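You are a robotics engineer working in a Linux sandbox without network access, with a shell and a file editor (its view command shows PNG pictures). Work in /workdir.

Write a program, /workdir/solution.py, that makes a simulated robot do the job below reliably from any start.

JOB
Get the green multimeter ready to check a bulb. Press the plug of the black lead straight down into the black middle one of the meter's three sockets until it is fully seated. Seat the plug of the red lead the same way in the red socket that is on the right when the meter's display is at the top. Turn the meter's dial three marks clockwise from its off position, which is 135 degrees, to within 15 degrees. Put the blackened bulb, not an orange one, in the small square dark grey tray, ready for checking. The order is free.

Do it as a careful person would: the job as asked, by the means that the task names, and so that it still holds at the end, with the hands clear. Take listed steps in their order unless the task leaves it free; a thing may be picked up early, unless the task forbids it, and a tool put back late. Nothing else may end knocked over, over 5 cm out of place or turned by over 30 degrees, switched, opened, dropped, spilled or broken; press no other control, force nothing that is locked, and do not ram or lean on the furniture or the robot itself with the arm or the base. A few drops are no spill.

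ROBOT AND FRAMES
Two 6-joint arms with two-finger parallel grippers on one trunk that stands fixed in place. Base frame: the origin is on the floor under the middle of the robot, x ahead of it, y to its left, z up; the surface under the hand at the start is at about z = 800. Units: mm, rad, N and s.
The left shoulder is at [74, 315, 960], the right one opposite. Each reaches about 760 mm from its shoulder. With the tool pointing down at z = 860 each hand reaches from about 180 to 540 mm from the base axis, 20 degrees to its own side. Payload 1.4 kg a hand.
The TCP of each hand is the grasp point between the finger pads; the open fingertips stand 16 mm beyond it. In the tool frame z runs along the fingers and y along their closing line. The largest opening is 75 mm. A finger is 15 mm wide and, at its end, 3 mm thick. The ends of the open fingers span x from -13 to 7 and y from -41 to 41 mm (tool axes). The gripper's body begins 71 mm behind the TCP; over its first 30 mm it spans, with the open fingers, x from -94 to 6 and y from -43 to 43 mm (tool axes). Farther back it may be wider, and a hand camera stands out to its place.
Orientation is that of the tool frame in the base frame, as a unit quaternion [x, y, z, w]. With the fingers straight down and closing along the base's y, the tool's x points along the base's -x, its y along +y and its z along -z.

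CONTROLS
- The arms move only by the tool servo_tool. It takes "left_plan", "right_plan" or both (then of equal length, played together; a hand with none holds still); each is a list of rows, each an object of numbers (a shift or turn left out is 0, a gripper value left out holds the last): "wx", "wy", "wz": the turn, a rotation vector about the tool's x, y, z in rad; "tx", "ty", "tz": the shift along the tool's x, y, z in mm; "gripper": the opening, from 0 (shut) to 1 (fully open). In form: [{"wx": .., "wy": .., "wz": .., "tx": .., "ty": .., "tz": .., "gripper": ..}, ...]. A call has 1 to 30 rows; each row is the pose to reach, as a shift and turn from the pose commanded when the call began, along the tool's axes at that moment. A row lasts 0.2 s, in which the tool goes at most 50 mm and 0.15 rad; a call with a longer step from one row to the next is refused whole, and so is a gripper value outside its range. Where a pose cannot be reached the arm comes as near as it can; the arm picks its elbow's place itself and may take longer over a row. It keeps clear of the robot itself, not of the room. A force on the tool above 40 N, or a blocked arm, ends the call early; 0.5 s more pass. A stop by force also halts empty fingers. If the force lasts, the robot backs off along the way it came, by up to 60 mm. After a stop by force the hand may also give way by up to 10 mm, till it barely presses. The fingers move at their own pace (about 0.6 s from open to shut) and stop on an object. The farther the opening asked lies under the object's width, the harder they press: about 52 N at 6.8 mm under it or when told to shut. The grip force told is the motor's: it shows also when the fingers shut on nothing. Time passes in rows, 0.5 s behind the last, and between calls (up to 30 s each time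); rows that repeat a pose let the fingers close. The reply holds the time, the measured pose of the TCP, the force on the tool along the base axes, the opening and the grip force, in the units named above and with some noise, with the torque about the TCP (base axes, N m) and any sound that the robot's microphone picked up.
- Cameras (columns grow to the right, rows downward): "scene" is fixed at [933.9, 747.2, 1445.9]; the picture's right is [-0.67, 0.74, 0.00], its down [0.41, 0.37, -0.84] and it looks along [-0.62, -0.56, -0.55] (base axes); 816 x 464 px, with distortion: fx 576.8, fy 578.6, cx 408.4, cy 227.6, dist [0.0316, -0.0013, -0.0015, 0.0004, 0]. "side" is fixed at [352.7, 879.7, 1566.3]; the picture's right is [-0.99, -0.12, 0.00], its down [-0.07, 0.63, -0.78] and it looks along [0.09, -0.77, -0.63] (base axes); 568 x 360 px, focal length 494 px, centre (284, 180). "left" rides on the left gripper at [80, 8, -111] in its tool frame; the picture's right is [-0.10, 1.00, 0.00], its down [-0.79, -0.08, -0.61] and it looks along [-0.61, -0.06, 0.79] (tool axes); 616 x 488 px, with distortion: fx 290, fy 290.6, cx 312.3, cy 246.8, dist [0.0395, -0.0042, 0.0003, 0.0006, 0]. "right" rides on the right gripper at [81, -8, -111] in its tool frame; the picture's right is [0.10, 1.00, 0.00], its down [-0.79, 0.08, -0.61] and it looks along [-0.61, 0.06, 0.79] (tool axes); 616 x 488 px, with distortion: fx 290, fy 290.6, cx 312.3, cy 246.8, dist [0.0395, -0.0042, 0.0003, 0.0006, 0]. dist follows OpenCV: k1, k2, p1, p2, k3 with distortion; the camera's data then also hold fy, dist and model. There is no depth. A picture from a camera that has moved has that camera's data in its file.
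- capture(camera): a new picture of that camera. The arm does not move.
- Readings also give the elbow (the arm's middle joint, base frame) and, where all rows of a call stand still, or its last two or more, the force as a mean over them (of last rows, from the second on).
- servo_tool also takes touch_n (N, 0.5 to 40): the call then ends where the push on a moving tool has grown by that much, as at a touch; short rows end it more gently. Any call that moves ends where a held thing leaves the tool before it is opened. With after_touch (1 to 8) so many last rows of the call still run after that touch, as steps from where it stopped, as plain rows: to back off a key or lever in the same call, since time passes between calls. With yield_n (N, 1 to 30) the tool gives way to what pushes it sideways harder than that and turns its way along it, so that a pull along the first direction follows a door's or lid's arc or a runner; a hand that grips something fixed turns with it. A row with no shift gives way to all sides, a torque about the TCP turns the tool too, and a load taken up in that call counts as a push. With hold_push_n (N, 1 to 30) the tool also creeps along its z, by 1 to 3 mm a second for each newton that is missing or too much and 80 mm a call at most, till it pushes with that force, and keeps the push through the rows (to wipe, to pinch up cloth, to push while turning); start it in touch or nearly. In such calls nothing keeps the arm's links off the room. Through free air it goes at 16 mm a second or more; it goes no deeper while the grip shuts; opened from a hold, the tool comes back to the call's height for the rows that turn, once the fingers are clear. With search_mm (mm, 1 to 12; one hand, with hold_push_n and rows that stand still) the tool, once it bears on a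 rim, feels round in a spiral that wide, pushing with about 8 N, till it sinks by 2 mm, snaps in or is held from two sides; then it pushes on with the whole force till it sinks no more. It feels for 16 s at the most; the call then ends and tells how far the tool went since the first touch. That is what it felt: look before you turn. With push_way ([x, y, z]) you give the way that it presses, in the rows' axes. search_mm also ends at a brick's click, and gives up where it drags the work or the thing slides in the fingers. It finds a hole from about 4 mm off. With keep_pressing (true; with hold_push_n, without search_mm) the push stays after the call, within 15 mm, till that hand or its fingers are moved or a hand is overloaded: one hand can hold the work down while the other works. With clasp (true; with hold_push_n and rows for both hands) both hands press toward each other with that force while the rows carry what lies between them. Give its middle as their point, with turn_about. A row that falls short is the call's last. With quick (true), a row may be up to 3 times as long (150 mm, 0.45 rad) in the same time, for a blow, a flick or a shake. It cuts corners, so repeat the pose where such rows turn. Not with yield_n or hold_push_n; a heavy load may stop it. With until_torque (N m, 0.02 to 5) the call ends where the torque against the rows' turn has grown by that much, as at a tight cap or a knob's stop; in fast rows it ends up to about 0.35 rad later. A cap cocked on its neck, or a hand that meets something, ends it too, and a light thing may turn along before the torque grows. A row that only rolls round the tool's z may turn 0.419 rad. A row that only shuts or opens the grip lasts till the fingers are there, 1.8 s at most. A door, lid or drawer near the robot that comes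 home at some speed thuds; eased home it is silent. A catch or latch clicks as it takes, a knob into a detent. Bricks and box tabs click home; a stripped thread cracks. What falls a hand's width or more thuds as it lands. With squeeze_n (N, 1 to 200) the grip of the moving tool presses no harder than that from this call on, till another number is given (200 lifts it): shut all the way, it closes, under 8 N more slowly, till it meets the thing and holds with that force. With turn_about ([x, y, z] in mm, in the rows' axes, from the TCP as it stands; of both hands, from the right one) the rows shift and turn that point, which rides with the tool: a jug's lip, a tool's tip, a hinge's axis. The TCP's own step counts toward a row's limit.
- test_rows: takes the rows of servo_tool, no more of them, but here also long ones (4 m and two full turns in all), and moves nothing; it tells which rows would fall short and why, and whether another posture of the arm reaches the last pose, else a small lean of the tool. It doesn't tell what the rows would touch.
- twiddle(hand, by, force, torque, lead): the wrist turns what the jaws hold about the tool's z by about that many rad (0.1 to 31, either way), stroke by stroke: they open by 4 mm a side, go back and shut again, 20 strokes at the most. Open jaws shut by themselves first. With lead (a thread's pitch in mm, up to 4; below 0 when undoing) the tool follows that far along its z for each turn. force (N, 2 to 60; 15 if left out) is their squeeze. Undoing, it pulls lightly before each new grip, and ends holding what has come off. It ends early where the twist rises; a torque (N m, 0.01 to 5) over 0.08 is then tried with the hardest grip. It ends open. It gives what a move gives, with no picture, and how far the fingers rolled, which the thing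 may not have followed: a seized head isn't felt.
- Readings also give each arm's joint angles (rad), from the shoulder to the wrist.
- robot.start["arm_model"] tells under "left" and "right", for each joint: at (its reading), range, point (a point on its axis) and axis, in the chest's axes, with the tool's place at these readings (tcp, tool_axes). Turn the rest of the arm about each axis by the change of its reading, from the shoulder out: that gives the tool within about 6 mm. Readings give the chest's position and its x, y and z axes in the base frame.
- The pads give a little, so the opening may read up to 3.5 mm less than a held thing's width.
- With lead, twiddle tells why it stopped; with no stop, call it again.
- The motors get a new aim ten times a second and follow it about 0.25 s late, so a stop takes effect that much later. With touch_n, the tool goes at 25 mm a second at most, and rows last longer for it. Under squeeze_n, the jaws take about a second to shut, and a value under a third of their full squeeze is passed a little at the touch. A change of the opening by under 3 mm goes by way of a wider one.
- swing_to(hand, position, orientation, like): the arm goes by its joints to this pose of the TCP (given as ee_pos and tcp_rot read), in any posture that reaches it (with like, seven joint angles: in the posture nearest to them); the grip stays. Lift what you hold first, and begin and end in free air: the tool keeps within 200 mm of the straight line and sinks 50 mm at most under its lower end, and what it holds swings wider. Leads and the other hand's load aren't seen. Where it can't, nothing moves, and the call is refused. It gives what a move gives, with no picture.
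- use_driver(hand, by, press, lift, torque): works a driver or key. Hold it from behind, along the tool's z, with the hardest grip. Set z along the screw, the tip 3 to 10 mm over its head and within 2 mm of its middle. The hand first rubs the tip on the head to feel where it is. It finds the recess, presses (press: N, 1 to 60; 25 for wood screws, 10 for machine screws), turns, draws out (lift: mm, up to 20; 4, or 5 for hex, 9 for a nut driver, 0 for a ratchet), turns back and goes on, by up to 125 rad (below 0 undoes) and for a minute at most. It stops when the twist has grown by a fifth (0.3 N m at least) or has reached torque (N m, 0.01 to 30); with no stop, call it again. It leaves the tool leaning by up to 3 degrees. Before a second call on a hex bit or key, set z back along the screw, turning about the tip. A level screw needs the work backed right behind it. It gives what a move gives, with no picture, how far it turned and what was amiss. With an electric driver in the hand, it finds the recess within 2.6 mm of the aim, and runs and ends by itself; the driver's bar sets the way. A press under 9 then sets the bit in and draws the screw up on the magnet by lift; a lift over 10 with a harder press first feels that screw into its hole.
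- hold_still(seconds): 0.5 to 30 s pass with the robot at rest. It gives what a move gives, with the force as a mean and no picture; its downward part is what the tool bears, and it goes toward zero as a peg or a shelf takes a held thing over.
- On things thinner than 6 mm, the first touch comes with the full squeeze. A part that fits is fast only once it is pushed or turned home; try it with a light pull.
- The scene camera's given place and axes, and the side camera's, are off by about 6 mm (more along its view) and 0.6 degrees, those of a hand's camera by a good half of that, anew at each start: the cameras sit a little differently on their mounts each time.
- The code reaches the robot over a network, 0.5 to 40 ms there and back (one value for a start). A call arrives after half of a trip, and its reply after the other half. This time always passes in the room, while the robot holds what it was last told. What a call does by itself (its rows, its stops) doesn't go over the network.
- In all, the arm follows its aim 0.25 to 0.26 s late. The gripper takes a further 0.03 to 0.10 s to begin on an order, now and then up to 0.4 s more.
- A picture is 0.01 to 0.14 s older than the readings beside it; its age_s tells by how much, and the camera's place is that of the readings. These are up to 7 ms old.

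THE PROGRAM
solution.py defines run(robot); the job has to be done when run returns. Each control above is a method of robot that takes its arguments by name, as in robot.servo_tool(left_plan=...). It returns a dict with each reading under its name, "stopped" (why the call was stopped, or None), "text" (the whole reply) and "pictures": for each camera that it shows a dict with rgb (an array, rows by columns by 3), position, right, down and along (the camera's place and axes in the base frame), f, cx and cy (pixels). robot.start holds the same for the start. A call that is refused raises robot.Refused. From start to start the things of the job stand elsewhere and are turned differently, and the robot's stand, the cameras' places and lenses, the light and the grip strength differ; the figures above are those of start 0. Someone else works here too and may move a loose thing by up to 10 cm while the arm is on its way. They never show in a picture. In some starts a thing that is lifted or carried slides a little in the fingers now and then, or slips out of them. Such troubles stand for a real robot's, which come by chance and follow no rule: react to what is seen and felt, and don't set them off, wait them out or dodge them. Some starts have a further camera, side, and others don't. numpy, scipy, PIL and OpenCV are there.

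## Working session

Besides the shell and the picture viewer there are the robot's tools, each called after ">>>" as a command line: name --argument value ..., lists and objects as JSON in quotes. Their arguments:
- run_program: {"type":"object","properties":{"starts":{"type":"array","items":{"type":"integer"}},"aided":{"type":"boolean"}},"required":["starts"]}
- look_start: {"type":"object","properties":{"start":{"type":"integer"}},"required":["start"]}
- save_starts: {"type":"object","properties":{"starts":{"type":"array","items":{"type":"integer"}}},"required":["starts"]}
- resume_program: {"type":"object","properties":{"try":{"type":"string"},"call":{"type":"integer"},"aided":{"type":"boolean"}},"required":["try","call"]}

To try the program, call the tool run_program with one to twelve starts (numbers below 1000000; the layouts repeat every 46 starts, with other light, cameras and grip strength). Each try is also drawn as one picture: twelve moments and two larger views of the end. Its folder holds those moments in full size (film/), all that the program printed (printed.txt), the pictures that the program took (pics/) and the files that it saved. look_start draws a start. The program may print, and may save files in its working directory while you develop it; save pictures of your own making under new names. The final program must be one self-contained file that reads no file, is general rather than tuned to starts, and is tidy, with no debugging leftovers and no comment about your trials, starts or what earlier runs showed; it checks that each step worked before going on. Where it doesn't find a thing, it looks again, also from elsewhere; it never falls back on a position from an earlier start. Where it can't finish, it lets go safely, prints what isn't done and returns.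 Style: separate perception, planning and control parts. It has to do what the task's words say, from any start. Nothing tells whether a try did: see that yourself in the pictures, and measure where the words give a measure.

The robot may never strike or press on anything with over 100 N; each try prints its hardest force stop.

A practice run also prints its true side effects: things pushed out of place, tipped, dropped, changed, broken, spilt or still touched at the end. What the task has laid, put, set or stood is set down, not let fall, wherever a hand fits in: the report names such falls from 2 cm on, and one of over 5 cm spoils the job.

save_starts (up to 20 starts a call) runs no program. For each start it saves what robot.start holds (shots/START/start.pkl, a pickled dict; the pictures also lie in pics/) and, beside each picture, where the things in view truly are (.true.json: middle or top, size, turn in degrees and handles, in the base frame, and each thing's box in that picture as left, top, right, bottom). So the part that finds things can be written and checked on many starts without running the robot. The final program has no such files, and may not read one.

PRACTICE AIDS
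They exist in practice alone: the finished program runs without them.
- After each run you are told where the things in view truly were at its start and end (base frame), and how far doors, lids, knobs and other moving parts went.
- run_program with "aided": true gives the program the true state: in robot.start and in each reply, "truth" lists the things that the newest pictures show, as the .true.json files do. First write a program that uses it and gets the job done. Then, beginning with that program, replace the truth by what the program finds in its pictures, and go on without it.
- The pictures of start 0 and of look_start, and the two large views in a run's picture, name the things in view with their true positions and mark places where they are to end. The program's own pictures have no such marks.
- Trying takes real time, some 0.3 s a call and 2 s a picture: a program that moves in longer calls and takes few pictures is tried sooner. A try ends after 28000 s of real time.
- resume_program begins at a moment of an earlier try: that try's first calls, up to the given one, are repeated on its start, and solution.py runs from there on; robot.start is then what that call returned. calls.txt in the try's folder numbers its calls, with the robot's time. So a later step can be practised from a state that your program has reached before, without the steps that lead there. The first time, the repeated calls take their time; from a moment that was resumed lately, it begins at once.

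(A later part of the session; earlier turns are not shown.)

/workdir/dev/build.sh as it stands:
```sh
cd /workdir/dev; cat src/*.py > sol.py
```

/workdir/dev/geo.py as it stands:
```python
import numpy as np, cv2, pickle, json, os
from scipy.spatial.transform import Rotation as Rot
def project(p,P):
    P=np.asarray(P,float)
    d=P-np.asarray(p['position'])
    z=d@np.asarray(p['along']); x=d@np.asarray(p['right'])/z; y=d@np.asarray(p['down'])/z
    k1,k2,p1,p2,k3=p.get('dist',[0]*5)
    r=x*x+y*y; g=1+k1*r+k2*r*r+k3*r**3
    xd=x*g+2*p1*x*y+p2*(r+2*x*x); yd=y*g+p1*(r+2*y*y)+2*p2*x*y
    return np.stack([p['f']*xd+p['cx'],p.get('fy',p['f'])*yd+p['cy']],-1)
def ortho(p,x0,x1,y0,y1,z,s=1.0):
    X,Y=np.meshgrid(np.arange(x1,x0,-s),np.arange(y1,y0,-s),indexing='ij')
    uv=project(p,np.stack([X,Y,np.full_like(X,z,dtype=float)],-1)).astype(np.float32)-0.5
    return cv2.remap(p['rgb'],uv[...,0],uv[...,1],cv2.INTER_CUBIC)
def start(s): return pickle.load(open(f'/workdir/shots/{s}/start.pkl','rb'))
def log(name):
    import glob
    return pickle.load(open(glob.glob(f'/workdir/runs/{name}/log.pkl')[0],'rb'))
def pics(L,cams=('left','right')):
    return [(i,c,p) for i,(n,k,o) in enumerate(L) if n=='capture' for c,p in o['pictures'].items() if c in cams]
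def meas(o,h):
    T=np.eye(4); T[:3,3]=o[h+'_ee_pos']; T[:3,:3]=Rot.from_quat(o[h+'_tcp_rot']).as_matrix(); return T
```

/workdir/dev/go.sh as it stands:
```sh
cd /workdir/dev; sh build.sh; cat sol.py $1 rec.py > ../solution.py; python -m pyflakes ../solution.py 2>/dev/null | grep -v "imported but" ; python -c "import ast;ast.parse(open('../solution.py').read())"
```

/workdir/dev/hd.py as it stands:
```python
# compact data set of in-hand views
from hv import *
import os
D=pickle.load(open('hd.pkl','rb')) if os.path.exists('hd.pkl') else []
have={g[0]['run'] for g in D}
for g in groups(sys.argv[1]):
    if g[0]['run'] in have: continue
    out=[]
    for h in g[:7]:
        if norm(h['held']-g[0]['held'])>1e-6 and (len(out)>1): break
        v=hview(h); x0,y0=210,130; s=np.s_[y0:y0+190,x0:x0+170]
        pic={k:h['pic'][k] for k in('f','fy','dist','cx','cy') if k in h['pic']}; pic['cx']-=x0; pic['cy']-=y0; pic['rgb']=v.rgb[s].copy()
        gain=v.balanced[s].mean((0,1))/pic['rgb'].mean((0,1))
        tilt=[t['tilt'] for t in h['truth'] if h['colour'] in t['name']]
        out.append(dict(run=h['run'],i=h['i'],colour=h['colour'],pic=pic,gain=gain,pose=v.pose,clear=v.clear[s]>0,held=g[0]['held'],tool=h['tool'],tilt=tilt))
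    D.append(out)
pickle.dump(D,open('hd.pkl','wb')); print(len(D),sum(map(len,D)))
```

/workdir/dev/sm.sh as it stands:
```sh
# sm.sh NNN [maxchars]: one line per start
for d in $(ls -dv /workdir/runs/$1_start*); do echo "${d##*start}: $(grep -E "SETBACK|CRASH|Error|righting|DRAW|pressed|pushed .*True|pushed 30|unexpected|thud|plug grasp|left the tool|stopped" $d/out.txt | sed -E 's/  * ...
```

```bash
cd /workdir/dev; sh sm.sh 036 1100; for r in ../runs/036*; do grep -E "inject|sighting" $r/out.txt | awk '/inject/{printf " INJ%s",$4} /sighting/{ if($3>4.5) {$1="";$2=""; printf " %s",$0} else printf " %.0f",$3}' | sed 's/  */ /g' | cut -c1-400; echo; done;  grep -E "SETBACK|pressed|pushed|STEP|snap" ../runs/029_start1164/out.txt | sed -n '22,70p' | cut -c1-70 | tr '\n' ';' | sed 's/  */ /g' | cut -c1-1200
```

```text
1520: 15 l29k0t0;26 !inject 19;30 unexpected;[1.5 0.2 -4.9];51 P15 snap;62 l29k0t180;71 !inject 20;[-1.4 -0.2 -1.3];[3.6 -2. 2.9];[6.1 0.1 3.2];[4.9 -0.2 3.1];[6.6 3.2 2.9];[5.3 1.9 2.8];[7.8 -1.6 3.];[3.9 -3.4 2.9];[6.7 -3. 2.9];[4. 0.7 2.8];[3.4 -1.7 2.8];[5.5 -1.3 2.8];[-1.7 -0.1 -0.3];243 P18 snap;
1521: 15 l25k0t0;25 !inject -21;[-2.6 0.2 -4.];[7.1 0.3 -6.4];[2.2 -0.3 -3.6];[1.3 0.9 -3.5];[1.2 -2.2 -4.1];[1.1 -0.2 -3.7];[7.1 0.2 -6.5];115 P18 snap;126 l25k0t180;136 !inject 24;140 unexpected;[2.8 -0.3 -3.];[2.9 -0.3 -3.4];[2.8 -0.5 -3.6];[2.9 -0.5 -2.9];[2.8 -0.7 -2.2];[-4.2 -2.4 3.4];228 unexpected;[0. -1.2 2.9];[4.9 -1.2 2.7];[5.4 -0.2 2.8];[8.3 0.6 3.1];[6.1 0.1 2.8];[8.1 -1. 3.];[3. -0.2 -2.9];321 P15 snap;
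1522: 15 l29k0t0;27 !inject -21;[-1.7 -0.6 -1.7];[5.3 0.2 -4.9];67 P18 snap;78 l33k0t180;90 !inject -19;[1.3 -0.8 -0.];[3.4 -0.6 0.];[0.7 0.7 -0.2];[2.1 -0.4 -0.1];[4. -0.3 0.];[2.5 0.2 -0.1];[7.1 -0.5 -0.2];[4.5 -0.3 0.];[3.3 0. -0.4];[5.3 2.3 -0.2];[0.2 -0. -0.4];[2.7 0.6 -0.3];[8.3 0.2 -0.8];[3.7 1.3 -0.2];266 !black plug did not find its socket;280 l29k0t180;[2.3 -0.2 -5.5];311 P15 snap;
1537: 15 l29k0t0;26 !inject -15;26 !red socket is out of reach;38 l29k0t0;[0.5 0.3 -7.1];63 P15 snap;74 l37k0t180;85 !inject -22;[0.9 -1.2 -2.];[-0.3 -0.6 -2.1];[8.8 0.1 -4.4];129 unexpected;[2.8 -0.4 -6.1];143 heard: snap stopped in row 17 (left hand;144 stopped in row 23 (left hand): the arm w;145 P18 snap;
1538: 15 l17k0t0;26 !inject 15;30 unexpected;[0.7 0.1 -8.7];49 P15 snap;60 l25k0t0;72 !inject -23;77 unexpected;[0.6 2.6 -0.6];[-0.5 0.4 -5.6];109 P15 snap;
1552: 15 l33k0t0;27 !inject -21;27 !red socket is out of reach;39 l33k0t0;[0.1 0.1 -6.8];74 P15 snap;85 l33k0t180;94 !inject -18;[5.3 -0.4 -6.9];118 P18 snap;
 0 INJ19 5.26 [ -0.1 0. -0.8 0. -15. 0. ] 1 2 1 4 INJ20 3 3 0 1 0 -0 1 1 1 3 2 2 1 2 2

 -0 INJ-21 3 3 3 1 1 1 2 2 2 1 INJ24 7.66 [ -2.7 0. 1.6 0. -20. 0. ] -0 -0 1 3 1 1 2 2 2 -0 0 1 0 0 0 -0 0 -0

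 -0 INJ-21 3 4 2 1 1 INJ-19 2 2 3 2 2 2 2 2 2 2 2 2 3 2 3 2 2 2 2 1

 -0 INJ-15 -0 0 1 0 -0 INJ-22 1 1 1 4 4 5.21 [-0. 0. -0.4 0. 15. 0. ] 1 -0 1

 0 INJ15 6.13 [ -0.7 0. -1.4 0. -15. 0. ] 0 0 -0 0 INJ-23 6.99 [ 2.1 0. 1.2 0. 20. 0. ] 0 0 0 0

 1 INJ-21 0 1 0 2 0 INJ-18 3 2 4

280 pressed [ 0.7 -0. -7.3];282 pushed 12 False -8.73;284 pushed 15 False -13.18;286 pushed 18 False -8.98;288 pushed 22 False -9.15;290 pushed 26 False -9.08;292 pushed 30 False -9.16;348 SETBACK the black plug could not be brought over its socket;359 STEP seat_plug black;365 SETBACK there is no way to grip the black plug;375 SETBACK the fingers missed the black plug;401 SETBACK there is no way to grip the black plug;427 SETBACK the fingers got no good hold on the black plug;445 SETBACK there is no way to grip the black plug;453 SETBACK the fingers missed the black plug;474 SETBACK there is no way to grip the black plug;501 SETBACK the fingers got no good hold on the black plug;505 STEP seat_plug black;511 SETBACK there is no way to grip the black plug;519 SETBACK the fingers missed the black plug;574 SETBACK the fingers got no good hold on the black plug;602 SETBACK there is no way to grip the black plug;627 SETBACK the fingers got no good hold on the black plug;635 SETBACK there is no way to grip the black plug;635 SETBACK no way to stand a plug up;637 STEP seat_plug black;643 SETBACK there is no way to grip the black plug;643 SETBACK no way to stand a plug up;663 SETBACK there 
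```

```bash
cd /workdir/dev; python fin.py 036; awk '$1>=138' ../runs/036_start1537/out.txt | cut -c1-260 | head -30; python hd.py 036
```

```text
1520  r(21,-78,841) b(-0,-78,841) bulb 211/811 gmeter 2/-1 stray 0/0 bprobe 11/7 rprobe 1/-4
1521  r(21,-78,841) b(-1,-78,841) bulb 113/811 gmeter 7/6 stray 0/0 bprobe 39/24 rprobe 3/-13
1522  r(23,-77,841) b(-0,-78,841) bulb 134/811 gmeter 0/0 stray 0/0 rprobe 38/10 bprobe 9/-3
1537  r(23,-78,841) b(-0,-78,841) bulb 136/811 gmeter 1/-1 stray 0/0 rprobe 1/-1 bprobe 0/0
1538  r(22,-77,841) b(-1,-77,841) bulb 168/811 gmeter 0/0 stray 0/0 bprobe 5/0 rprobe 24/-3
1552  r(22,-78,841) b(0,-78,841) bulb 205/811 gmeter 2/-1 stray 0/0 bprobe 3/-2 rprobe 2/-3
138 landed [ 0.5  0.6 -2.3]
139    TRUE black lead plug [461.0, -40.0, 847.0] -120.0 6
140   meter fit 63 0.68 [ 1.  -0.  -0.7  0.2  0.  -0.2]
140 pressed [ 2.8 -0.4 -6.1]
142   meter fit 65 0.59 [ 1.5  2.1 -2.9  0.6 -0.2 -0.2]
142 pushed 12 False -10.38 lean 43
143    TRUE black lead plug [462.0, -40.0, 840.0] -120.0 7
143    reply heard: snap stopped in row 17 (left hand): the arm was blocked; the commanded pose is now the measured one
144    reply stopped in row 23 (left hand): the arm was blocked; the commanded pose is now the measured one
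145   meter fit 65 0.59 [ 0.5 -1.8 -0.   0.1 -0.2 -0.6]
145 pushed 18 True -13.31 lean 45
32 116
```

```bash
cd /workdir/dev; cp -r src src_036; sh go.sh none.py; rm -rf ../runs/036*/pics ../runs/035*/pics ../runs/036*/log.pkl
```

```text
(no output)
```

>>> run_program --starts '[1571,1573,1574,1575,1578,1579,1580,1586,1587,1588,1589,1596]' --aided true

```text
start 1571: the program ran to its end; ended at 413 s after 176 calls; force stops 0; side effects: none; picture: runs/037_start1571/film.png
truly, at the start (base frame, mm): 
truly, at the end (base frame, mm): black lead plug middle [451.0, -38.0, 841.0], turned 179.0 degrees; green multimeter middle [470.0, 29.0, 819.0], turned -14.0 degrees; red lead plug middle [481.0, -52.0, 841.0], turned 89.0 degrees; green multimeter dial middle [466.0, 13.0, 843.0], turned to 134.9 degrees (shut 0.0, open 180.0); blackened bulb middle [482.0, -224.0, 815.0], turned -96.0 degrees; small tray middle [480.0, -231.0, 810.0], turned 19.0 degrees; green multimeter hold button middle [452.0, 61.0, 840.0], slid to -0.0 (shut 0.0, open 2.0); blue ring lug middle [641.0, -426.0, 803.0], turned -85.0 degrees; green multimeter light button middle [468.0, 56.0, 840.0], slid to -0.0 (shut 0.0, open 2.0); green multimeter max button middle [485.0, 52.0, 840.0], slid to -0.0 (shut 0.0, open 2.0); right bench drawer middle [505.0, -590.0, 684.0], slid to 0.0 (shut 0.0, open 320.0); relay middle [660.0, -300.0, 820.0], turned -40.0 degrees; green multimeter rel button middle [501.0, 48.0, 840.0], slid to -0.0 (shut 0.0, open 2.0); green ring lug middle [675.0, -414.0, 803.0], turned -89.0 degrees; black bench probe middle [660.0, 209.0, 805.0], turned 170.0 degrees
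truly, parts that move: green multimeter dial turns from 0 (shut) to 180 (open) degrees: 0 at the start, 0 to 135 on the way, 134.9 at the end; green multimeter hold button slides from 0 (shut) to 2 (open) mm: -0 at the start, -0 to -0 on the way, -0 at the end; right bench drawer slides from 0 (shut) to 320 (open) mm: 0 at the start, 0 to 0 on the way, 0 at the end; green multimeter light button slides from 0 (shut) to 2 (open) mm: -0 at the start, -0 to -0 on the way, -0 at the end; green multimeter max button slides from 0 (shut) to 2 (open) mm: -0 at the start, -0 to -0 on the way, -0 at the end; green multimeter rel button slides from 0 (shut) to 2 (open) mm: -0 at the start, -0 to -0 on the way, -0 at the end; left bench drawer slides from 0 (shut) to 320 (open) mm: 0 at the start, 0 to 0 on the way, 0 at the end

start 1573: the program ran to its end; ended at 377 s after 171 calls; force stops 0; side effects: none; picture: runs/037_start1573/film.png
truly, at the start (base frame, mm): 
truly, at the end (base frame, mm): black lead plug middle [461.0, 41.0, 841.0], turned 104.0 degrees; green multimeter middle [531.0, 45.0, 819.0], turned -85.0 degrees; red lead plug middle [463.0, 16.0, 841.0], turned 84.0 degrees; green multimeter dial middle [514.0, 44.0, 843.0], turned to 135.1 degrees (shut 0.0, open 180.0); blackened bulb middle [369.0, -178.0, 815.0], turned -143.0 degrees; small tray middle [360.0, -180.0, 810.0], turned 37.0 degrees; blue ring lug middle [591.0, -376.0, 803.0], turned -85.0 degrees; right bench drawer middle [455.0, -540.0, 684.0], slid to 0.0 (shut 0.0, open 320.0); green ring lug middle [625.0, -364.0, 803.0], turned -89.0 degrees; relay middle [610.0, -250.0, 820.0], turned -40.0 degrees; black bench probe middle [624.0, 264.0,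 805.0], turned 175.0 degrees; indicator bulb middle [657.0, 382.0, 811.0], turned -50.0 degrees; yellow ring lug middle [659.0, -352.0, 803.0], turned -93.0 degrees; socket wrench middle [615.0, -584.0, 806.0], turned -81.0 degrees; blue phase wire middle [673.0, -479.0, 804.0]; green multimeter hold button middle [555.0, 72.0, 840.0], slid to -0.0 (shut 0.0, open 2.0)
truly, parts that move: green multimeter dial turns from 0 (shut) to 180 (open) degrees: 0 at the start, 0 to 135.2 on the way, 135.1 at the end; green multimeter hold button slides from 0 (shut) to 2 (open) mm: -0 at the start, -0 to -0 on the way, -0 at the end; green multimeter max button slides from 0 (shut) to 2 (open) mm: -0 at the start, -0 to -0 on the way, -0 at the end; green multimeter light button slides from 0 (shut) to 2 (open) mm: -0 at the start, -0 to -0 on the way, -0 at the end; green multimeter rel button slides from 0 (shut) to 2 (open) mm: -0 at the start, -0 to -0 on the way, -0 at the end; left bench drawer slides from 0 (shut) to 320 (open) mm: 0 at the start, 0 to 0 on the way, 0 at the end; right bench drawer slides from 0 (shut) to 320 (open) mm: 0 at the start, 0 to 0 on the way, 0 at the end

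start 1574: the program ran to its end; ended at 604 s after 238 calls; force stops 0; side effects: none; picture: runs/037_start1574/film.png
truly, at the start (base frame, mm): black lead plug middle [525.0, 264.0, 816.0], turned 75.0 degrees; green multimeter middle [624.0, 43.0, 819.0], turned 89.0 degrees; red lead plug middle [508.0, 221.0, 816.0], turned 49.0 degrees; green multimeter dial middle [641.0, 43.0, 843.0], turned to 0.0 degrees (shut 0.0, open 180.0); blackened bulb middle [580.0, -101.0, 811.0], turned -90.0 degrees; small tray middle [404.0, -21.0, 810.0], turned 178.0 degrees; blue ring lug middle [641.0, -376.0, 803.0], turned -85.0 degrees; relay middle [660.0, -250.0, 820.0], turned -40.0 degrees; left bench drawer middle [505.0, 140.0, 684.0], slid to 0.0 (shut 0.0, open 320.0); green ring lug middle [675.0, -364.0, 803.0], turned -89.0 degrees; black bench probe middle [678.0, 266.0, 805.0], turned 174.0 degrees; green multimeter rel button middle [598.0, 69.0, 840.0], slid to -0.0 (shut 0.0, open 2.0); green multimeter max button middle [598.0, 52.0, 840.0], slid to -0.0 (shut 0.0, open 2.0); yellow ring lug middle [709.0, -352.0, 803.0], turned -93.0 degrees; right bench drawer middle [505.0, -540.0, 684.0], slid to 0.0 (shut 0.0, open 320.0); indicator bulb middle [707.0, 382.0, 811.0], turned -50.0 degrees
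truly, at the end (base frame, mm): black lead plug middle [697.0, 54.0, 841.0], turned 84.0 degrees; green multimeter middle [611.0, 53.0, 819.0], turned 91.0 degrees; red lead plug middle [697.0, 78.0, 841.0], turned 102.0 degrees; green multimeter dial middle [628.0, 53.0, 843.0], turned to 135.6 degrees (shut 0.0, open 180.0); blackened bulb middle [417.0, -14.0, 815.0], turned -117.0 degrees; small tray middle [404.0, -21.0, 810.0], turned 178.0 degrees; blue ring lug middle [641.0, -376.0, 803.0], turned -85.0 degrees; right bench drawer middle [505.0, -540.0, 684.0], slid to 0.0 (shut 0.0, open 320.0); green ring lug middle [675.0, -364.0, 803.0], turned -89.0 degrees; relay middle [660.0, -250.0, 820.0], turned -40.0 degrees; yellow ring lug middle [709.0, -352.0, 803.0], turned -93.0 degrees; left bench drawer middle [505.0, 140.0, 684.0], slid to 0.0 (shut 0.0, open 320.0); socket wrench middle [665.0, -584.0, 806.0], turned -81.0 degrees
truly, parts that move: green multimeter dial turns from 0 (shut) to 180 (open) degrees: 0 at the start, 0 to 136 on the way, 135.6 at the end; left bench drawer slides from 0 (shut) to 320 (open) mm: 0 at the start, 0 to 0 on the way, 0 at the end; green multimeter rel button slides from 0 (shut) to 2 (open) mm: -0 at the start, -0 to -0 on the way, -0 at the end; green multimeter max button slides from 0 (shut) to 2 (open) mm: -0 at the start, -0 to -0 on the way, -0 at the end; right bench drawer slides from 0 (shut) to 320 (open) mm: 0 at the start, 0 to 0 on the way, 0 at the end; green multimeter hold button slides from 0 (shut) to 2 (open) mm: -0 at the start, -0 to -0 on the way, -0 at the end; green multimeter light button slides from 0 (shut) to 2 (open) mm: -0 at the start, -0 to -0 on the way, -0 at the end; tester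 power switch turns from -16 (shut) to 16 (open) degrees: -16 at the start, -16 to -16 on the way, -16 at the end

start 1575: the program ran to its end; ended at 567 s after 260 calls; force stops 0; side effects: none; picture: runs/037_start1575/film.png
truly, at the start (base frame, mm): black lead plug middle [463.0, 221.0, 816.0], turned 11.0 degrees; green multimeter middle [463.0, 31.0, 819.0], turned -17.0 degrees; red lead plug middle [520.0, 175.0, 815.0], turned -111.0 degrees; green multimeter dial middle [458.0, 15.0, 843.0], turned to 0.0 degrees (shut 0.0, open 180.0); blackened bulb middle [530.0, -151.0, 811.0], turned -90.0 degrees; small tray middle [391.0, -193.0, 810.0], turned 161.0 degrees; relay middle [610.0, -300.0, 820.0], turned -40.0 degrees; green multimeter hold button middle [446.0, 64.0, 840.0], slid to -0.0 (shut 0.0, open 2.0); blue ring lug middle [591.0, -426.0, 803.0], turned -85.0 degrees; green multimeter light button middle [462.0, 59.0, 840.0], slid to -0.0 (shut 0.0, open 2.0); green multimeter max button middle [478.0, 54.0, 840.0], slid to -0.0 (shut 0.0, open 2.0); green ring lug middle [625.0, -414.0, 803.0], turned -89.0 degrees; black bench probe middle [628.0, 216.0, 805.0], turned 174.0 degrees; green multimeter rel button middle [495.0, 49.0, 840.0], slid to -0.0 (shut 0.0, open 2.0); relay middle [630.0, -170.0, 820.0], turned -76.0 degrees; indicator bulb middle [657.0, 332.0, 811.0], turned -50.0 degrees
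truly, at the end (base frame, mm): 
truly, parts that move: green multimeter dial turns from 0 (shut) to 180 (open) degrees: 0 at the start, 0 to 135 on the way, 135 at the end; green multimeter hold button slides from 0 (shut) to 2 (open) mm: -0 at the start, -0 to -0 on the way, -0 at the end; green multimeter light button slides from 0 (shut) to 2 (open) mm: -0 at the start, -0 to -0 on the way, -0 at the end; green multimeter max button slides from 0 (shut) to 2 (open) mm: -0 at the start, -0 to -0 on the way, -0 at the end; green multimeter rel button slides from 0 (shut) to 2 (open) mm: -0 at the start, -0 to -0 on the way, -0 at the end; left bench drawer slides from 0 (shut) to 320 (open) mm: 0 at the start, 0 to 0 on the way, 0 at the end

start 1578: the program ran to its end; ended at 658 s after 268 calls; force stops 0; side effects: none; picture: runs/037_start1578/film.png
truly, at the start (base frame, mm): 
truly, at the end (base frame, mm): 
truly, parts that move: green multimeter dial turns from 0 (shut) to 180 (open) degrees: 0 at the start, 0 to 135.3 on the way, 135.3 at the end; green multimeter light button slides from 0 (shut) to 2 (open) mm: -0 at the start, -0 to -0 on the way, -0 at the end; green multimeter hold button slides from 0 (shut) to 2 (open) mm: -0 at the start, -0 to -0 on the way, -0 at the end; green multimeter max button slides from 0 (shut) to 2 (open) mm: -0 at the start, -0 to -0 on the way, -0 at the end; green multimeter rel button slides from 0 (shut) to 2 (open) mm: -0 at the start, -0 to -0 on the way, -0 at the end; left bench drawer slides from 0 (shut) to 320 (open) mm: 0 at the start, 0 to 0 on the way, 0 at the end

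start 1579: the program ran to its end; ended at 379 s after 172 calls; force stops 0; side effects: none; picture: runs/037_start1579/film.png
truly, at the start (base frame, mm): 
truly, at the end (base frame, mm): 
truly, parts that move: green multimeter dial turns from 0 (shut) to 180 (open) degrees: 0 at the start, 0 to 135.1 on the way, 135 at the end; green multimeter max button slides from 0 (shut) to 2 (open) mm: -0 at the start, -0 to -0 on the way, -0 at the end; green multimeter light button slides from 0 (shut) to 2 (open) mm: -0 at the start, -0 to -0 on the way, -0 at the end; green multimeter rel button slides from 0 (shut) to 2 (open) mm: -0 at the start, -0 to -0 on the way, -0 at the end; green multimeter hold button slides from 0 (shut) to 2 (open) mm: -0 at the start, -0 to -0 on the way, -0 at the end; left bench drawer slides from 0 (shut) to 320 (open) mm: 0 at the start, 0 to 0 on the way, 0 at the end; tester power switch turns from -16 (shut) to 16 (open) degrees: -16 at the start, -16 to -16 on the way, -16 at the end

start 1580: the program ran to its end; ended at 358 s after 160 calls; force stops 0; side effects: none; picture: runs/037_start1580/film.png
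truly, at the start (base frame, mm): black lead plug middle [600.0, 315.0, 816.0], turned 104.0 degrees; green multimeter middle [465.0, 57.0, 819.0], turned -88.0 degrees; red lead plug middle [577.0, 196.0, 816.0], turned 67.0 degrees; green multimeter dial middle [448.0, 56.0, 843.0], turned to 0.0 degrees (shut 0.0, open 180.0); blackened bulb middle [530.0, -101.0, 811.0], turned -90.0 degrees; small tray middle [413.0, -239.0, 810.0], turned 28.0 degrees; blue ring lug middle [591.0, -376.0, 803.0], turned -85.0 degrees; relay middle [610.0, -250.0, 820.0], turned -40.0 degrees; green multimeter hold button middle [490.0, 83.0, 840.0], slid to -0.0 (shut 0.0, open 2.0); green ring lug middle [625.0, -364.0, 803.0], turned -89.0 degrees; black bench probe middle [628.0, 266.0, 805.0], turned 174.0 degrees; green multimeter light button middle [491.0, 66.0, 840.0], slid to -0.0 (shut 0.0, open 2.0); left bench drawer middle [455.0, 140.0, 684.0], slid to 0.0 (shut 0.0, open 320.0); green multimeter max button middle [491.0, 49.0, 840.0], slid to -0.0 (shut 0.0, open 2.0); yellow ring lug middle [659.0, -352.0, 803.0], turned -93.0 degrees; indicator bulb middle [657.0, 382.0, 811.0], turned -50.0 degrees
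truly, at the end (base frame, mm): black lead plug middle [394.0, 60.0, 841.0], turned 92.0 degrees; green multimeter middle [463.0, 60.0, 819.0], turned -90.0 degrees; red lead plug middle [394.0, 36.0, 841.0], turned 79.0 degrees; green multimeter dial middle [446.0, 60.0, 843.0], turned to 135.0 degrees (shut 0.0, open 180.0); blackened bulb middle [425.0, -238.0, 815.0], turned -149.0 degrees; small tray middle [413.0, -239.0, 810.0], turned 28.0 degrees; blue ring lug middle [591.0, -376.0, 803.0], turned -85.0 degrees; right bench drawer middle [455.0, -540.0, 684.0], slid to 0.0 (shut 0.0, open 320.0); green ring lug middle [625.0, -364.0, 803.0], turned -89.0 degrees; relay middle [610.0, -250.0, 820.0], turned -40.0 degrees; green multimeter hold button middle [490.0, 85.0, 840.0], slid to -0.0 (shut 0.0, open 2.0); black bench probe middle [620.0, 269.0, 805.0], turned 172.0 degrees; indicator bulb middle [657.0, 382.0, 811.0], turned -50.0 degrees; green multimeter light button middle [490.0, 68.0, 840.0], slid to -0.0 (shut 0.0, open 2.0); yellow ring lug middle [659.0, -352.0, 803.0], turned -93.0 degrees; left bench drawer middle [455.0, 140.0, 684.0], slid to 0.0 (shut 0.0, open 320.0)
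truly, parts that move: green multimeter dial turns from 0 (shut) to 180 (open) degrees: 0 at the start, 0 to 135 on the way, 135 at the end; green multimeter hold button slides from 0 (shut) to 2 (open) mm: -0 at the start, -0 to -0 on the way, -0 at the end; green multimeter light button slides from 0 (shut) to 2 (open) mm: -0 at the start, -0 to -0 on the way, -0 at the end; left bench drawer slides from 0 (shut) to 320 (open) mm: 0 at the start, 0 to 0 on the way, 0 at the end; green multimeter max button slides from 0 (shut) to 2 (open) mm: -0 at the start, -0 to -0 on the way, -0 at the end; green multimeter rel button slides from 0 (shut) to 2 (open) mm: -0 at the start, -0 to -0 on the way, -0 at the end; right bench drawer slides from 0 (shut) to 320 (open) mm: 0 at the start, 0 to 0 on the way, 0 at the end

start 1586: the program ran to its end; ended at 529 s after 229 calls; force stops 0; side effects: none; picture: runs/037_start1586/film.png
truly, at the start (base frame, mm): black lead plug middle [722.0, 219.0, 816.0], turned -38.0 degrees; green multimeter middle [475.0, 58.0, 819.0], turned 93.0 degrees; red lead plug middle [546.0, 154.0, 815.0], turned -76.0 degrees; green multimeter dial middle [492.0, 59.0, 843.0], turned to 0.0 degrees (shut 0.0, open 180.0); blackened bulb middle [580.0, -101.0, 811.0], turned -90.0 degrees; small tray middle [452.0, -206.0, 810.0], turned 176.0 degrees; green multimeter rel button middle [448.0, 82.0, 840.0], slid to -0.0 (shut 0.0, open 2.0); green multimeter max button middle [448.0, 65.0, 840.0], slid to -0.0 (shut 0.0, open 2.0); green multimeter light button middle [449.0, 48.0, 840.0], slid to -0.0 (shut 0.0, open 2.0); relay middle [660.0, -250.0, 820.0], turned -40.0 degrees; green multimeter hold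 button middle [450.0, 32.0, 840.0], slid to -0.0 (shut 0.0, open 2.0); left bench drawer middle [505.0, 140.0, 684.0], slid to 0.0 (shut 0.0, open 320.0); black bench probe middle [678.0, 267.0, 805.0], turned 174.0 degrees; right bench drawer middle [505.0, -540.0, 684.0], slid to 0.0 (shut 0.0, open 320.0); indicator bulb middle [707.0, 382.0, 811.0], turned -50.0 degrees; red bench probe middle [678.0, 154.0, 805.0], turned -174.0 degrees
truly, at the end (base frame, mm): black lead plug middle [544.0, 68.0, 841.0], turned -94.0 degrees; green multimeter middle [474.0, 59.0, 819.0], turned 96.0 degrees; red lead plug middle [541.0, 87.0, 841.0], turned -72.0 degrees; green multimeter dial middle [491.0, 61.0, 843.0], turned to 135.0 degrees (shut 0.0, open 180.0); blackened bulb middle [452.0, -199.0, 815.0], turned -79.0 degrees; small tray middle [451.0, -206.0, 810.0], turned 176.0 degrees; green multimeter rel button middle [446.0, 81.0, 840.0], slid to -0.0 (shut 0.0, open 2.0); right bench drawer middle [505.0, -540.0, 684.0], slid to 0.0 (shut 0.0, open 320.0); green multimeter max button middle [448.0, 64.0, 840.0], slid to -0.0 (shut 0.0, open 2.0); blue ring lug middle [641.0, -376.0, 803.0], turned -85.0 degrees; green multimeter light button middle [449.0, 48.0, 840.0], slid to -0.0 (shut 0.0, open 2.0); green multimeter hold button middle [451.0, 31.0, 840.0], slid to -0.0 (shut 0.0, open 2.0); green ring lug middle [675.0, -364.0, 803.0], turned -89.0 degrees; relay middle [660.0, -250.0, 820.0], turned -40.0 degrees; left bench drawer middle [505.0, 140.0, 684.0], slid to 0.0 (shut 0.0, open 320.0); black bench probe middle [668.0, 271.0, 805.0], turned 176.0 degrees
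truly, parts that move: green multimeter dial turns from 0 (shut) to 180 (open) degrees: 0 at the start, 0 to 135 on the way, 135 at the end; green multimeter rel button slides from 0 (shut) to 2 (open) mm: -0 at the start, -0 to -0 on the way, -0 at the end; green multimeter max button slides from 0 (shut) to 2 (open) mm: -0 at the start, -0 to -0 on the way, -0 at the end; green multimeter light button slides from 0 (shut) to 2 (open) mm: -0 at the start, -0 to -0 on the way, -0 at the end; green multimeter hold button slides from 0 (shut) to 2 (open) mm: -0 at the start, -0 to -0 on the way, -0 at the end; left bench drawer slides from 0 (shut) to 320 (open) mm: 0 at the start, 0 to 0 on the way, 0 at the end; right bench drawer slides from 0 (shut) to 320 (open) mm: 0 at the start, 0 to 0 on the way, 0 at the end; tester power switch turns from -16 (shut) to 16 (open) degrees: -16 at the start, -16 to -16 on the way, -16 at the end

start 1587: the program ran to its end; ended at 407 s after 182 calls; force stops 0; side effects: none; picture: runs/037_start1587/film.png
truly, at the start (base frame, mm): black lead plug middle [595.0, 292.0, 815.0], turned -9.0 degrees; green multimeter middle [509.0, 20.0, 819.0], turned -87.0 degrees; red lead plug middle [494.0, 160.0, 816.0], turned 149.0 degrees; green multimeter dial middle [492.0, 19.0, 843.0], turned to 0.0 degrees (shut 0.0, open 180.0); blackened bulb middle [580.0, -151.0, 811.0], turned -90.0 degrees; small tray middle [398.0, -248.0, 810.0], turned 168.0 degrees; relay middle [660.0, -300.0, 820.0], turned -40.0 degrees; blue ring lug middle [641.0, -426.0, 803.0], turned -85.0 degrees; green multimeter hold button middle [534.0, 46.0, 840.0], slid to -0.0 (shut 0.0, open 2.0); green multimeter light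 button middle [535.0, 30.0, 840.0], slid to -0.0 (shut 0.0, open 2.0); black bench probe middle [678.0, 216.0, 805.0], turned 174.0 degrees; left bench drawer middle [505.0, 90.0, 684.0], slid to 0.0 (shut 0.0, open 320.0); green ring lug middle [675.0, -414.0, 803.0], turned -89.0 degrees; relay middle [680.0, -170.0, 820.0], turned -76.0 degrees; green multimeter max button middle [536.0, 13.0, 840.0], slid to -0.0 (shut 0.0, open 2.0); indicator bulb middle [707.0, 332.0, 811.0], turned -50.0 degrees
truly, at the end (base frame, mm): black lead plug middle [438.0, 18.0, 841.0], turned 102.0 degrees; green multimeter middle [508.0, 20.0, 819.0], turned -87.0 degrees; red lead plug middle [439.0, -7.0, 841.0], turned 80.0 degrees; green multimeter dial middle [491.0, 19.0, 843.0], turned to 135.0 degrees (shut 0.0, open 180.0); blackened bulb middle [412.0, -246.0, 815.0], turned -153.0 degrees; small tray middle [398.0, -248.0, 810.0], turned 168.0 degrees; blue ring lug middle [641.0, -426.0, 803.0], turned -85.0 degrees; right bench drawer middle [505.0, -590.0, 684.0], slid to 0.0 (shut 0.0, open 320.0); relay middle [660.0, -300.0, 820.0], turned -40.0 degrees; green multimeter hold button middle [533.0, 46.0, 840.0], slid to -0.0 (shut 0.0, open 2.0); green ring lug middle [675.0, -414.0, 803.0], turned -89.0 degrees; indicator bulb middle [707.0, 332.0, 811.0], turned -50.0 degrees; green multimeter light button middle [534.0, 30.0, 840.0], slid to -0.0 (shut 0.0, open 2.0); black bench probe middle [671.0, 215.0, 805.0], turned 174.0 degrees
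truly, parts that move: green multimeter dial turns from 0 (shut) to 180 (open) degrees: 0 at the start, 0 to 135.3 on the way, 135 at the end; green multimeter hold button slides from 0 (shut) to 2 (open) mm: -0 at the start, -0 to -0 on the way, -0 at the end; green multimeter light button slides from 0 (shut) to 2 (open) mm: -0 at the start, -0 to -0 on the way, -0 at the end; left bench drawer slides from 0 (shut) to 320 (open) mm: 0 at the start, 0 to 0 on the way, 0 at the end; green multimeter max button slides from 0 (shut) to 2 (open) mm: -0 at the start, -0 to -0 on the way, -0 at the end; right bench drawer slides from 0 (shut) to 320 (open) mm: 0 at the start, 0 to 0 on the way, 0 at the end; green multimeter rel button slides from 0 (shut) to 2 (open) mm: -0 at the start, -0 to -0 on the way, -0 at the end

start 1588: the program ran to its end; ended at 412 s after 169 calls; force stops 0; side effects: none; picture: runs/037_start1588/film.png
truly, at the start (base frame, mm): 
truly, at the end (base frame, mm): 
truly, parts that move: green multimeter dial turns from 0 (shut) to 180 (open) degrees: 0 at the start, 0 to 135.1 on the way, 135.1 at the end; green multimeter rel button slides from 0 (shut) to 2 (open) mm: -0 at the start, -0 to -0 on the way, -0 at the end; green multimeter max button slides from 0 (shut) to 2 (open) mm: -0 at the start, -0 to -0 on the way, -0 at the end; green multimeter light button slides from 0 (shut) to 2 (open) mm: -0 at the start, -0 to -0 on the way, -0 at the end; green multimeter hold button slides from 0 (shut) to 2 (open) mm: -0 at the start, -0 to -0 on the way, -0 at the end; left bench drawer slides from 0 (shut) to 320 (open) mm: 0 at the start, 0 to 0 on the way, 0 at the end

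start 1589: the program ran to its end; ended at 388 s after 172 calls; force stops 0; side effects: none; picture: runs/037_start1589/film.png
truly, at the start (base frame, mm): 
truly, at the end (base frame, mm): 
truly, parts that move: green multimeter dial turns from 0 (shut) to 180 (open) degrees: 0 at the start, 0 to 135.2 on the way, 135.2 at the end; green multimeter max button slides from 0 (shut) to 2 (open) mm: -0 at the start, -0 to -0 on the way, -0 at the end; green multimeter rel button slides from 0 (shut) to 2 (open) mm: -0 at the start, -0 to -0 on the way, -0 at the end; green multimeter light button slides from 0 (shut) to 2 (open) mm: -0 at the start, -0 to -0 on the way, -0 at the end; green multimeter hold button slides from 0 (shut) to 2 (open) mm: -0 at the start, -0 to -0 on the way, -0 at the end; left bench drawer slides from 0 (shut) to 320 (open) mm: 0 at the start, 0 to 0 on the way, 0 at the end

start 1596: the program ran to its end; ended at 563 s after 240 calls; force stops 0; side effects: none; picture: runs/037_start1596/film.png
truly, at the start (base frame, mm): 
truly, at the end (base frame, mm): black lead plug middle [649.0, 44.0, 841.0], turned 87.0 degrees; green multimeter middle [563.0, 41.0, 819.0], turned 93.0 degrees; red lead plug middle [648.0, 68.0, 841.0], turned 99.0 degrees; green multimeter dial middle [580.0, 42.0, 843.0], turned to 135.8 degrees (shut 0.0, open 180.0); blackened bulb middle [375.0, -163.0, 815.0], turned -108.0 degrees; small tray middle [364.0, -168.0, 810.0], turned 97.0 degrees; blue ring lug middle [591.0, -376.0, 803.0], turned -85.0 degrees; right bench drawer middle [455.0, -540.0, 684.0], slid to 0.0 (shut 0.0, open 320.0); green ring lug middle [625.0, -364.0, 803.0], turned -89.0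 degrees; relay middle [610.0, -250.0, 820.0], turned -40.0 degrees; yellow ring lug middle [659.0, -352.0, 803.0], turned -93.0 degrees; indicator bulb middle [657.0, 382.0, 811.0], turned -50.0 degrees; black bench probe middle [632.0, 266.0, 805.0], turned -180.0 degrees; socket wrench middle [615.0, -584.0, 806.0], turned -81.0 degrees; blue phase wire middle [673.0, -479.0, 804.0]; green multimeter rel button middle [535.0, 65.0, 840.0], slid to -0.0 (shut 0.0, open 2.0)
truly, parts that move: green multimeter dial turns from 0 (shut) to 180 (open) degrees: 0 at the start, 0 to 136.1 on the way, 135.8 at the end; right bench drawer slides from 0 (shut) to 320 (open) mm: 0 at the start, 0 to 0 on the way, 0 at the end; left bench drawer slides from 0 (shut) to 320 (open) mm: 0 at the start, 0 to 0 on the way, 0 at the end; green multimeter rel button slides from 0 (shut) to 2 (open) mm: -0 at the start, -0 to -0 on the way, -0 at the end; green multimeter max button slides from 0 (shut) to 2 (open) mm: -0 at the start, -0 to -0 on the way, -0 at the end; green multimeter light button slides from 0 (shut) to 2 (open) mm: -0 at the start, -0 to -0 on the way, -0 at the end; green multimeter hold button slides from 0 (shut) to 2 (open) mm: -0 at the start, -0 to -0 on the way, -0 at the end; tester power switch turns from -16 (shut) to 16 (open) degrees: -16 at the start, -16 to -16 on the way, -16 at the end
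```

```bash
cd /workdir/dev; python fin.py 037; sh sm.sh 037 800; for r in ../runs/037*; do grep -E "inject|sighting" $r/out.txt | awk '/sighting/{ if($3>4.5) {$1="";$2=""; printf " %s",$0} else printf " %.0f",$3}' | sed 's/  */ /g' | cut -c1-400; done; cat ../runs/037*/printed.txt | sort | uniq -c | head
```

```text
1571  r(22,-78,841) b(-0,-78,841) bulb 7/815 gmeter 3/1 stray 0/0 rprobe 1/-7 bprobe 19/-4
1573  r(21,-79,841) b(-1,-78,841) bulb 9/815 gmeter 1/0 stray 0/0 bprobe 4/1 rprobe 1/-1
1574  r(22,-78,841) b(1,-78,841) bulb 15/815 gmeter 16/2 stray 0/0 bprobe 33/8 rprobe 1/-1
1575  r(22,-78,841) b(-0,-78,841) bulb 8/815 gmeter 2/0 stray 0/0 bprobe 1/0 rprobe 8/0
1578  r(22,-79,841) b(1,-78,841) bulb 7/815 gmeter 5/6 stray 0/0 rprobe 8/2 bprobe 1/0
1579  r(23,-78,841) b(0,-78,841) bulb 12/815 gmeter 2/-1 stray 0/0 rprobe 0/0 bprobe 6/4
1580  r(22,-77,841) b(0,-77,841) bulb 12/815 gmeter 4/-2 stray 0/0 bprobe 9/-2 rprobe 1/-9
1586  r(23,-78,841) b(0,-79,841) bulb 7/815 gmeter 1/3 stray 1/0 bprobe 11/2 rprobe 16/4
1587  r(21,-79,841) b(-0,-78,841) bulb 14/815 gmeter 1/0 stray 0/0 bprobe 7/0 rprobe 1/-3
1588  r(22,-78,841) b(0,-79,841) bulb 8/815 gmeter 4/1 stray 0/0 rprobe 2/-13 bprobe 7/3
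1589  r(22,-78,841) b(1,-78,841) bulb 12/815 gmeter 2/-1 stray 0/0 rprobe 1/0 bprobe 2/2
1596  r(22,-78,841) b(-1,-78,841) bulb 12/815 gmeter 8/7 stray 0/0 bprobe 4/6 rprobe 1/-2
1571: 78 l33k0t0;[-0.8 -0.1 -6.6];108 P15 snap;119 l37k0t180;[1.8 -0.5 -0.7];[4.5 -0.2 -6.6];165 P15 snap;
1573: 78 l29k0t0;[1.2 0.2 -6.9];107 P15 snap;118 l29k0t0;[3.4 -0.6 -0.2];[-1.1 0.1 -5.4];160 P15 snap;
1574: 122 l37k0t0;[1.7 0.5 -8.6];153 P15 snap;163 !there is no way to grip the black plug;163 righting;179 l37k0t0;[1.2 0.2 -7.8];208 P15 snap;
1575: 76 l37k0t-180;[-1.4 -3.8 0.7];[4.5 -0.4 -4.9];114 P15 snap;125 l33k0t0;[2.4 -0.3 -0.];[-0.1 -1.8 0.1];[0.4 4.7 0.];[4.2 -0. -0.2];[-0.1 -1.6 0.2];[-3.1 2.1 0.];[-3.2 1. 0.1];[-3.7 0.9 0.2];[-1.3 0.3 -6.1];249 P15 snap;
1578: 119 l37k0t-180;[2. 0.4 0.7];[3.7 -0.7 -5.7];167 P15 snap;205 l37k0t0;[2.8 0.7 -3.5];235 P15 snap;
1579: 80 l17k-10t0;[-0.1 0.1 -7.];109 P15 snap;120 l25k0t0;[2.1 0.2 -7.1];149 P15 snap;
1580: 55 l29k0t0;[1.9 -0.1 0.2];[-0.6 0.2 -3.4];93 P15 snap;104 l29k0t0;[4.1 -1.1 -1.5];[-0.9 0.1 -6.2];149 P15 snap;
1586: 82 l33k0t-180;[1.3 -0.3 -6.4];118 P18 snap;129 !there is no way to grip the black plug;129 righting;146 l37k0t180;155 !black socket is out of reach;167 l37k0t180;[0.8 1.4 0.4];[1.7 -2.1 0.4];[3.1 -0.2 -5.3];218 P15 snap;
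1587: 79 l25k0t0;[-0.5 0.1 -7.2];108 P15 snap;119 l21k0t0;136 unexpected;[1.2 1.8 -0.1];[-0.8 0. -5.3];171 P15 snap;
1588: 57 l29k0t0;[0.3 0.1 -6.6];87 P15 snap;121 l37k0t180;[-0.4 -1.1 0.];[3.8 0.1 -5.3];158 P15 snap;
1589: 84 l25k0t0;[-0.2 0.2 -6.5];114 P15 snap;125 l25k0t0;[1.4 -0.6 0.4];[-0.4 0.3 -4.2];161 P15 snap;
1596: 107 l37k0t0;[1.2 -0.9 -0.6];[-1.4 2.6 -1.5];[-1.1 0.4 -7.4];167 P15 snap;177 l37k0t0;[-0.3 0.1 -7.5];208 P15 snap;
 1 1 2 0 1 0 -0 3 2
 -0 0 0 1 0 1 1 1 1
 0 0 1 3 0 1 1 -0
 2 0 1 0 1 0 1 -0 -0 -0 -0 -0 -0 -0 -0 -0 -0
 1 0 2 -0 1 -0 2 2 2
 0 0 0 0 0 -0 2 -0
 0 0 0 0 1 1 -0 0 1 3
 -0 -0 2 0 1 -0 -0 0 -0 0 -0
 -0 -0 0 -0 1 -0 0 0 2 1
 0 0 1 2 0 -0 -0 1 0
 0 0 1 1 -0 -0 -0 -0 -0
 -0 1 0 1 2 1 0 1 0 -0
```

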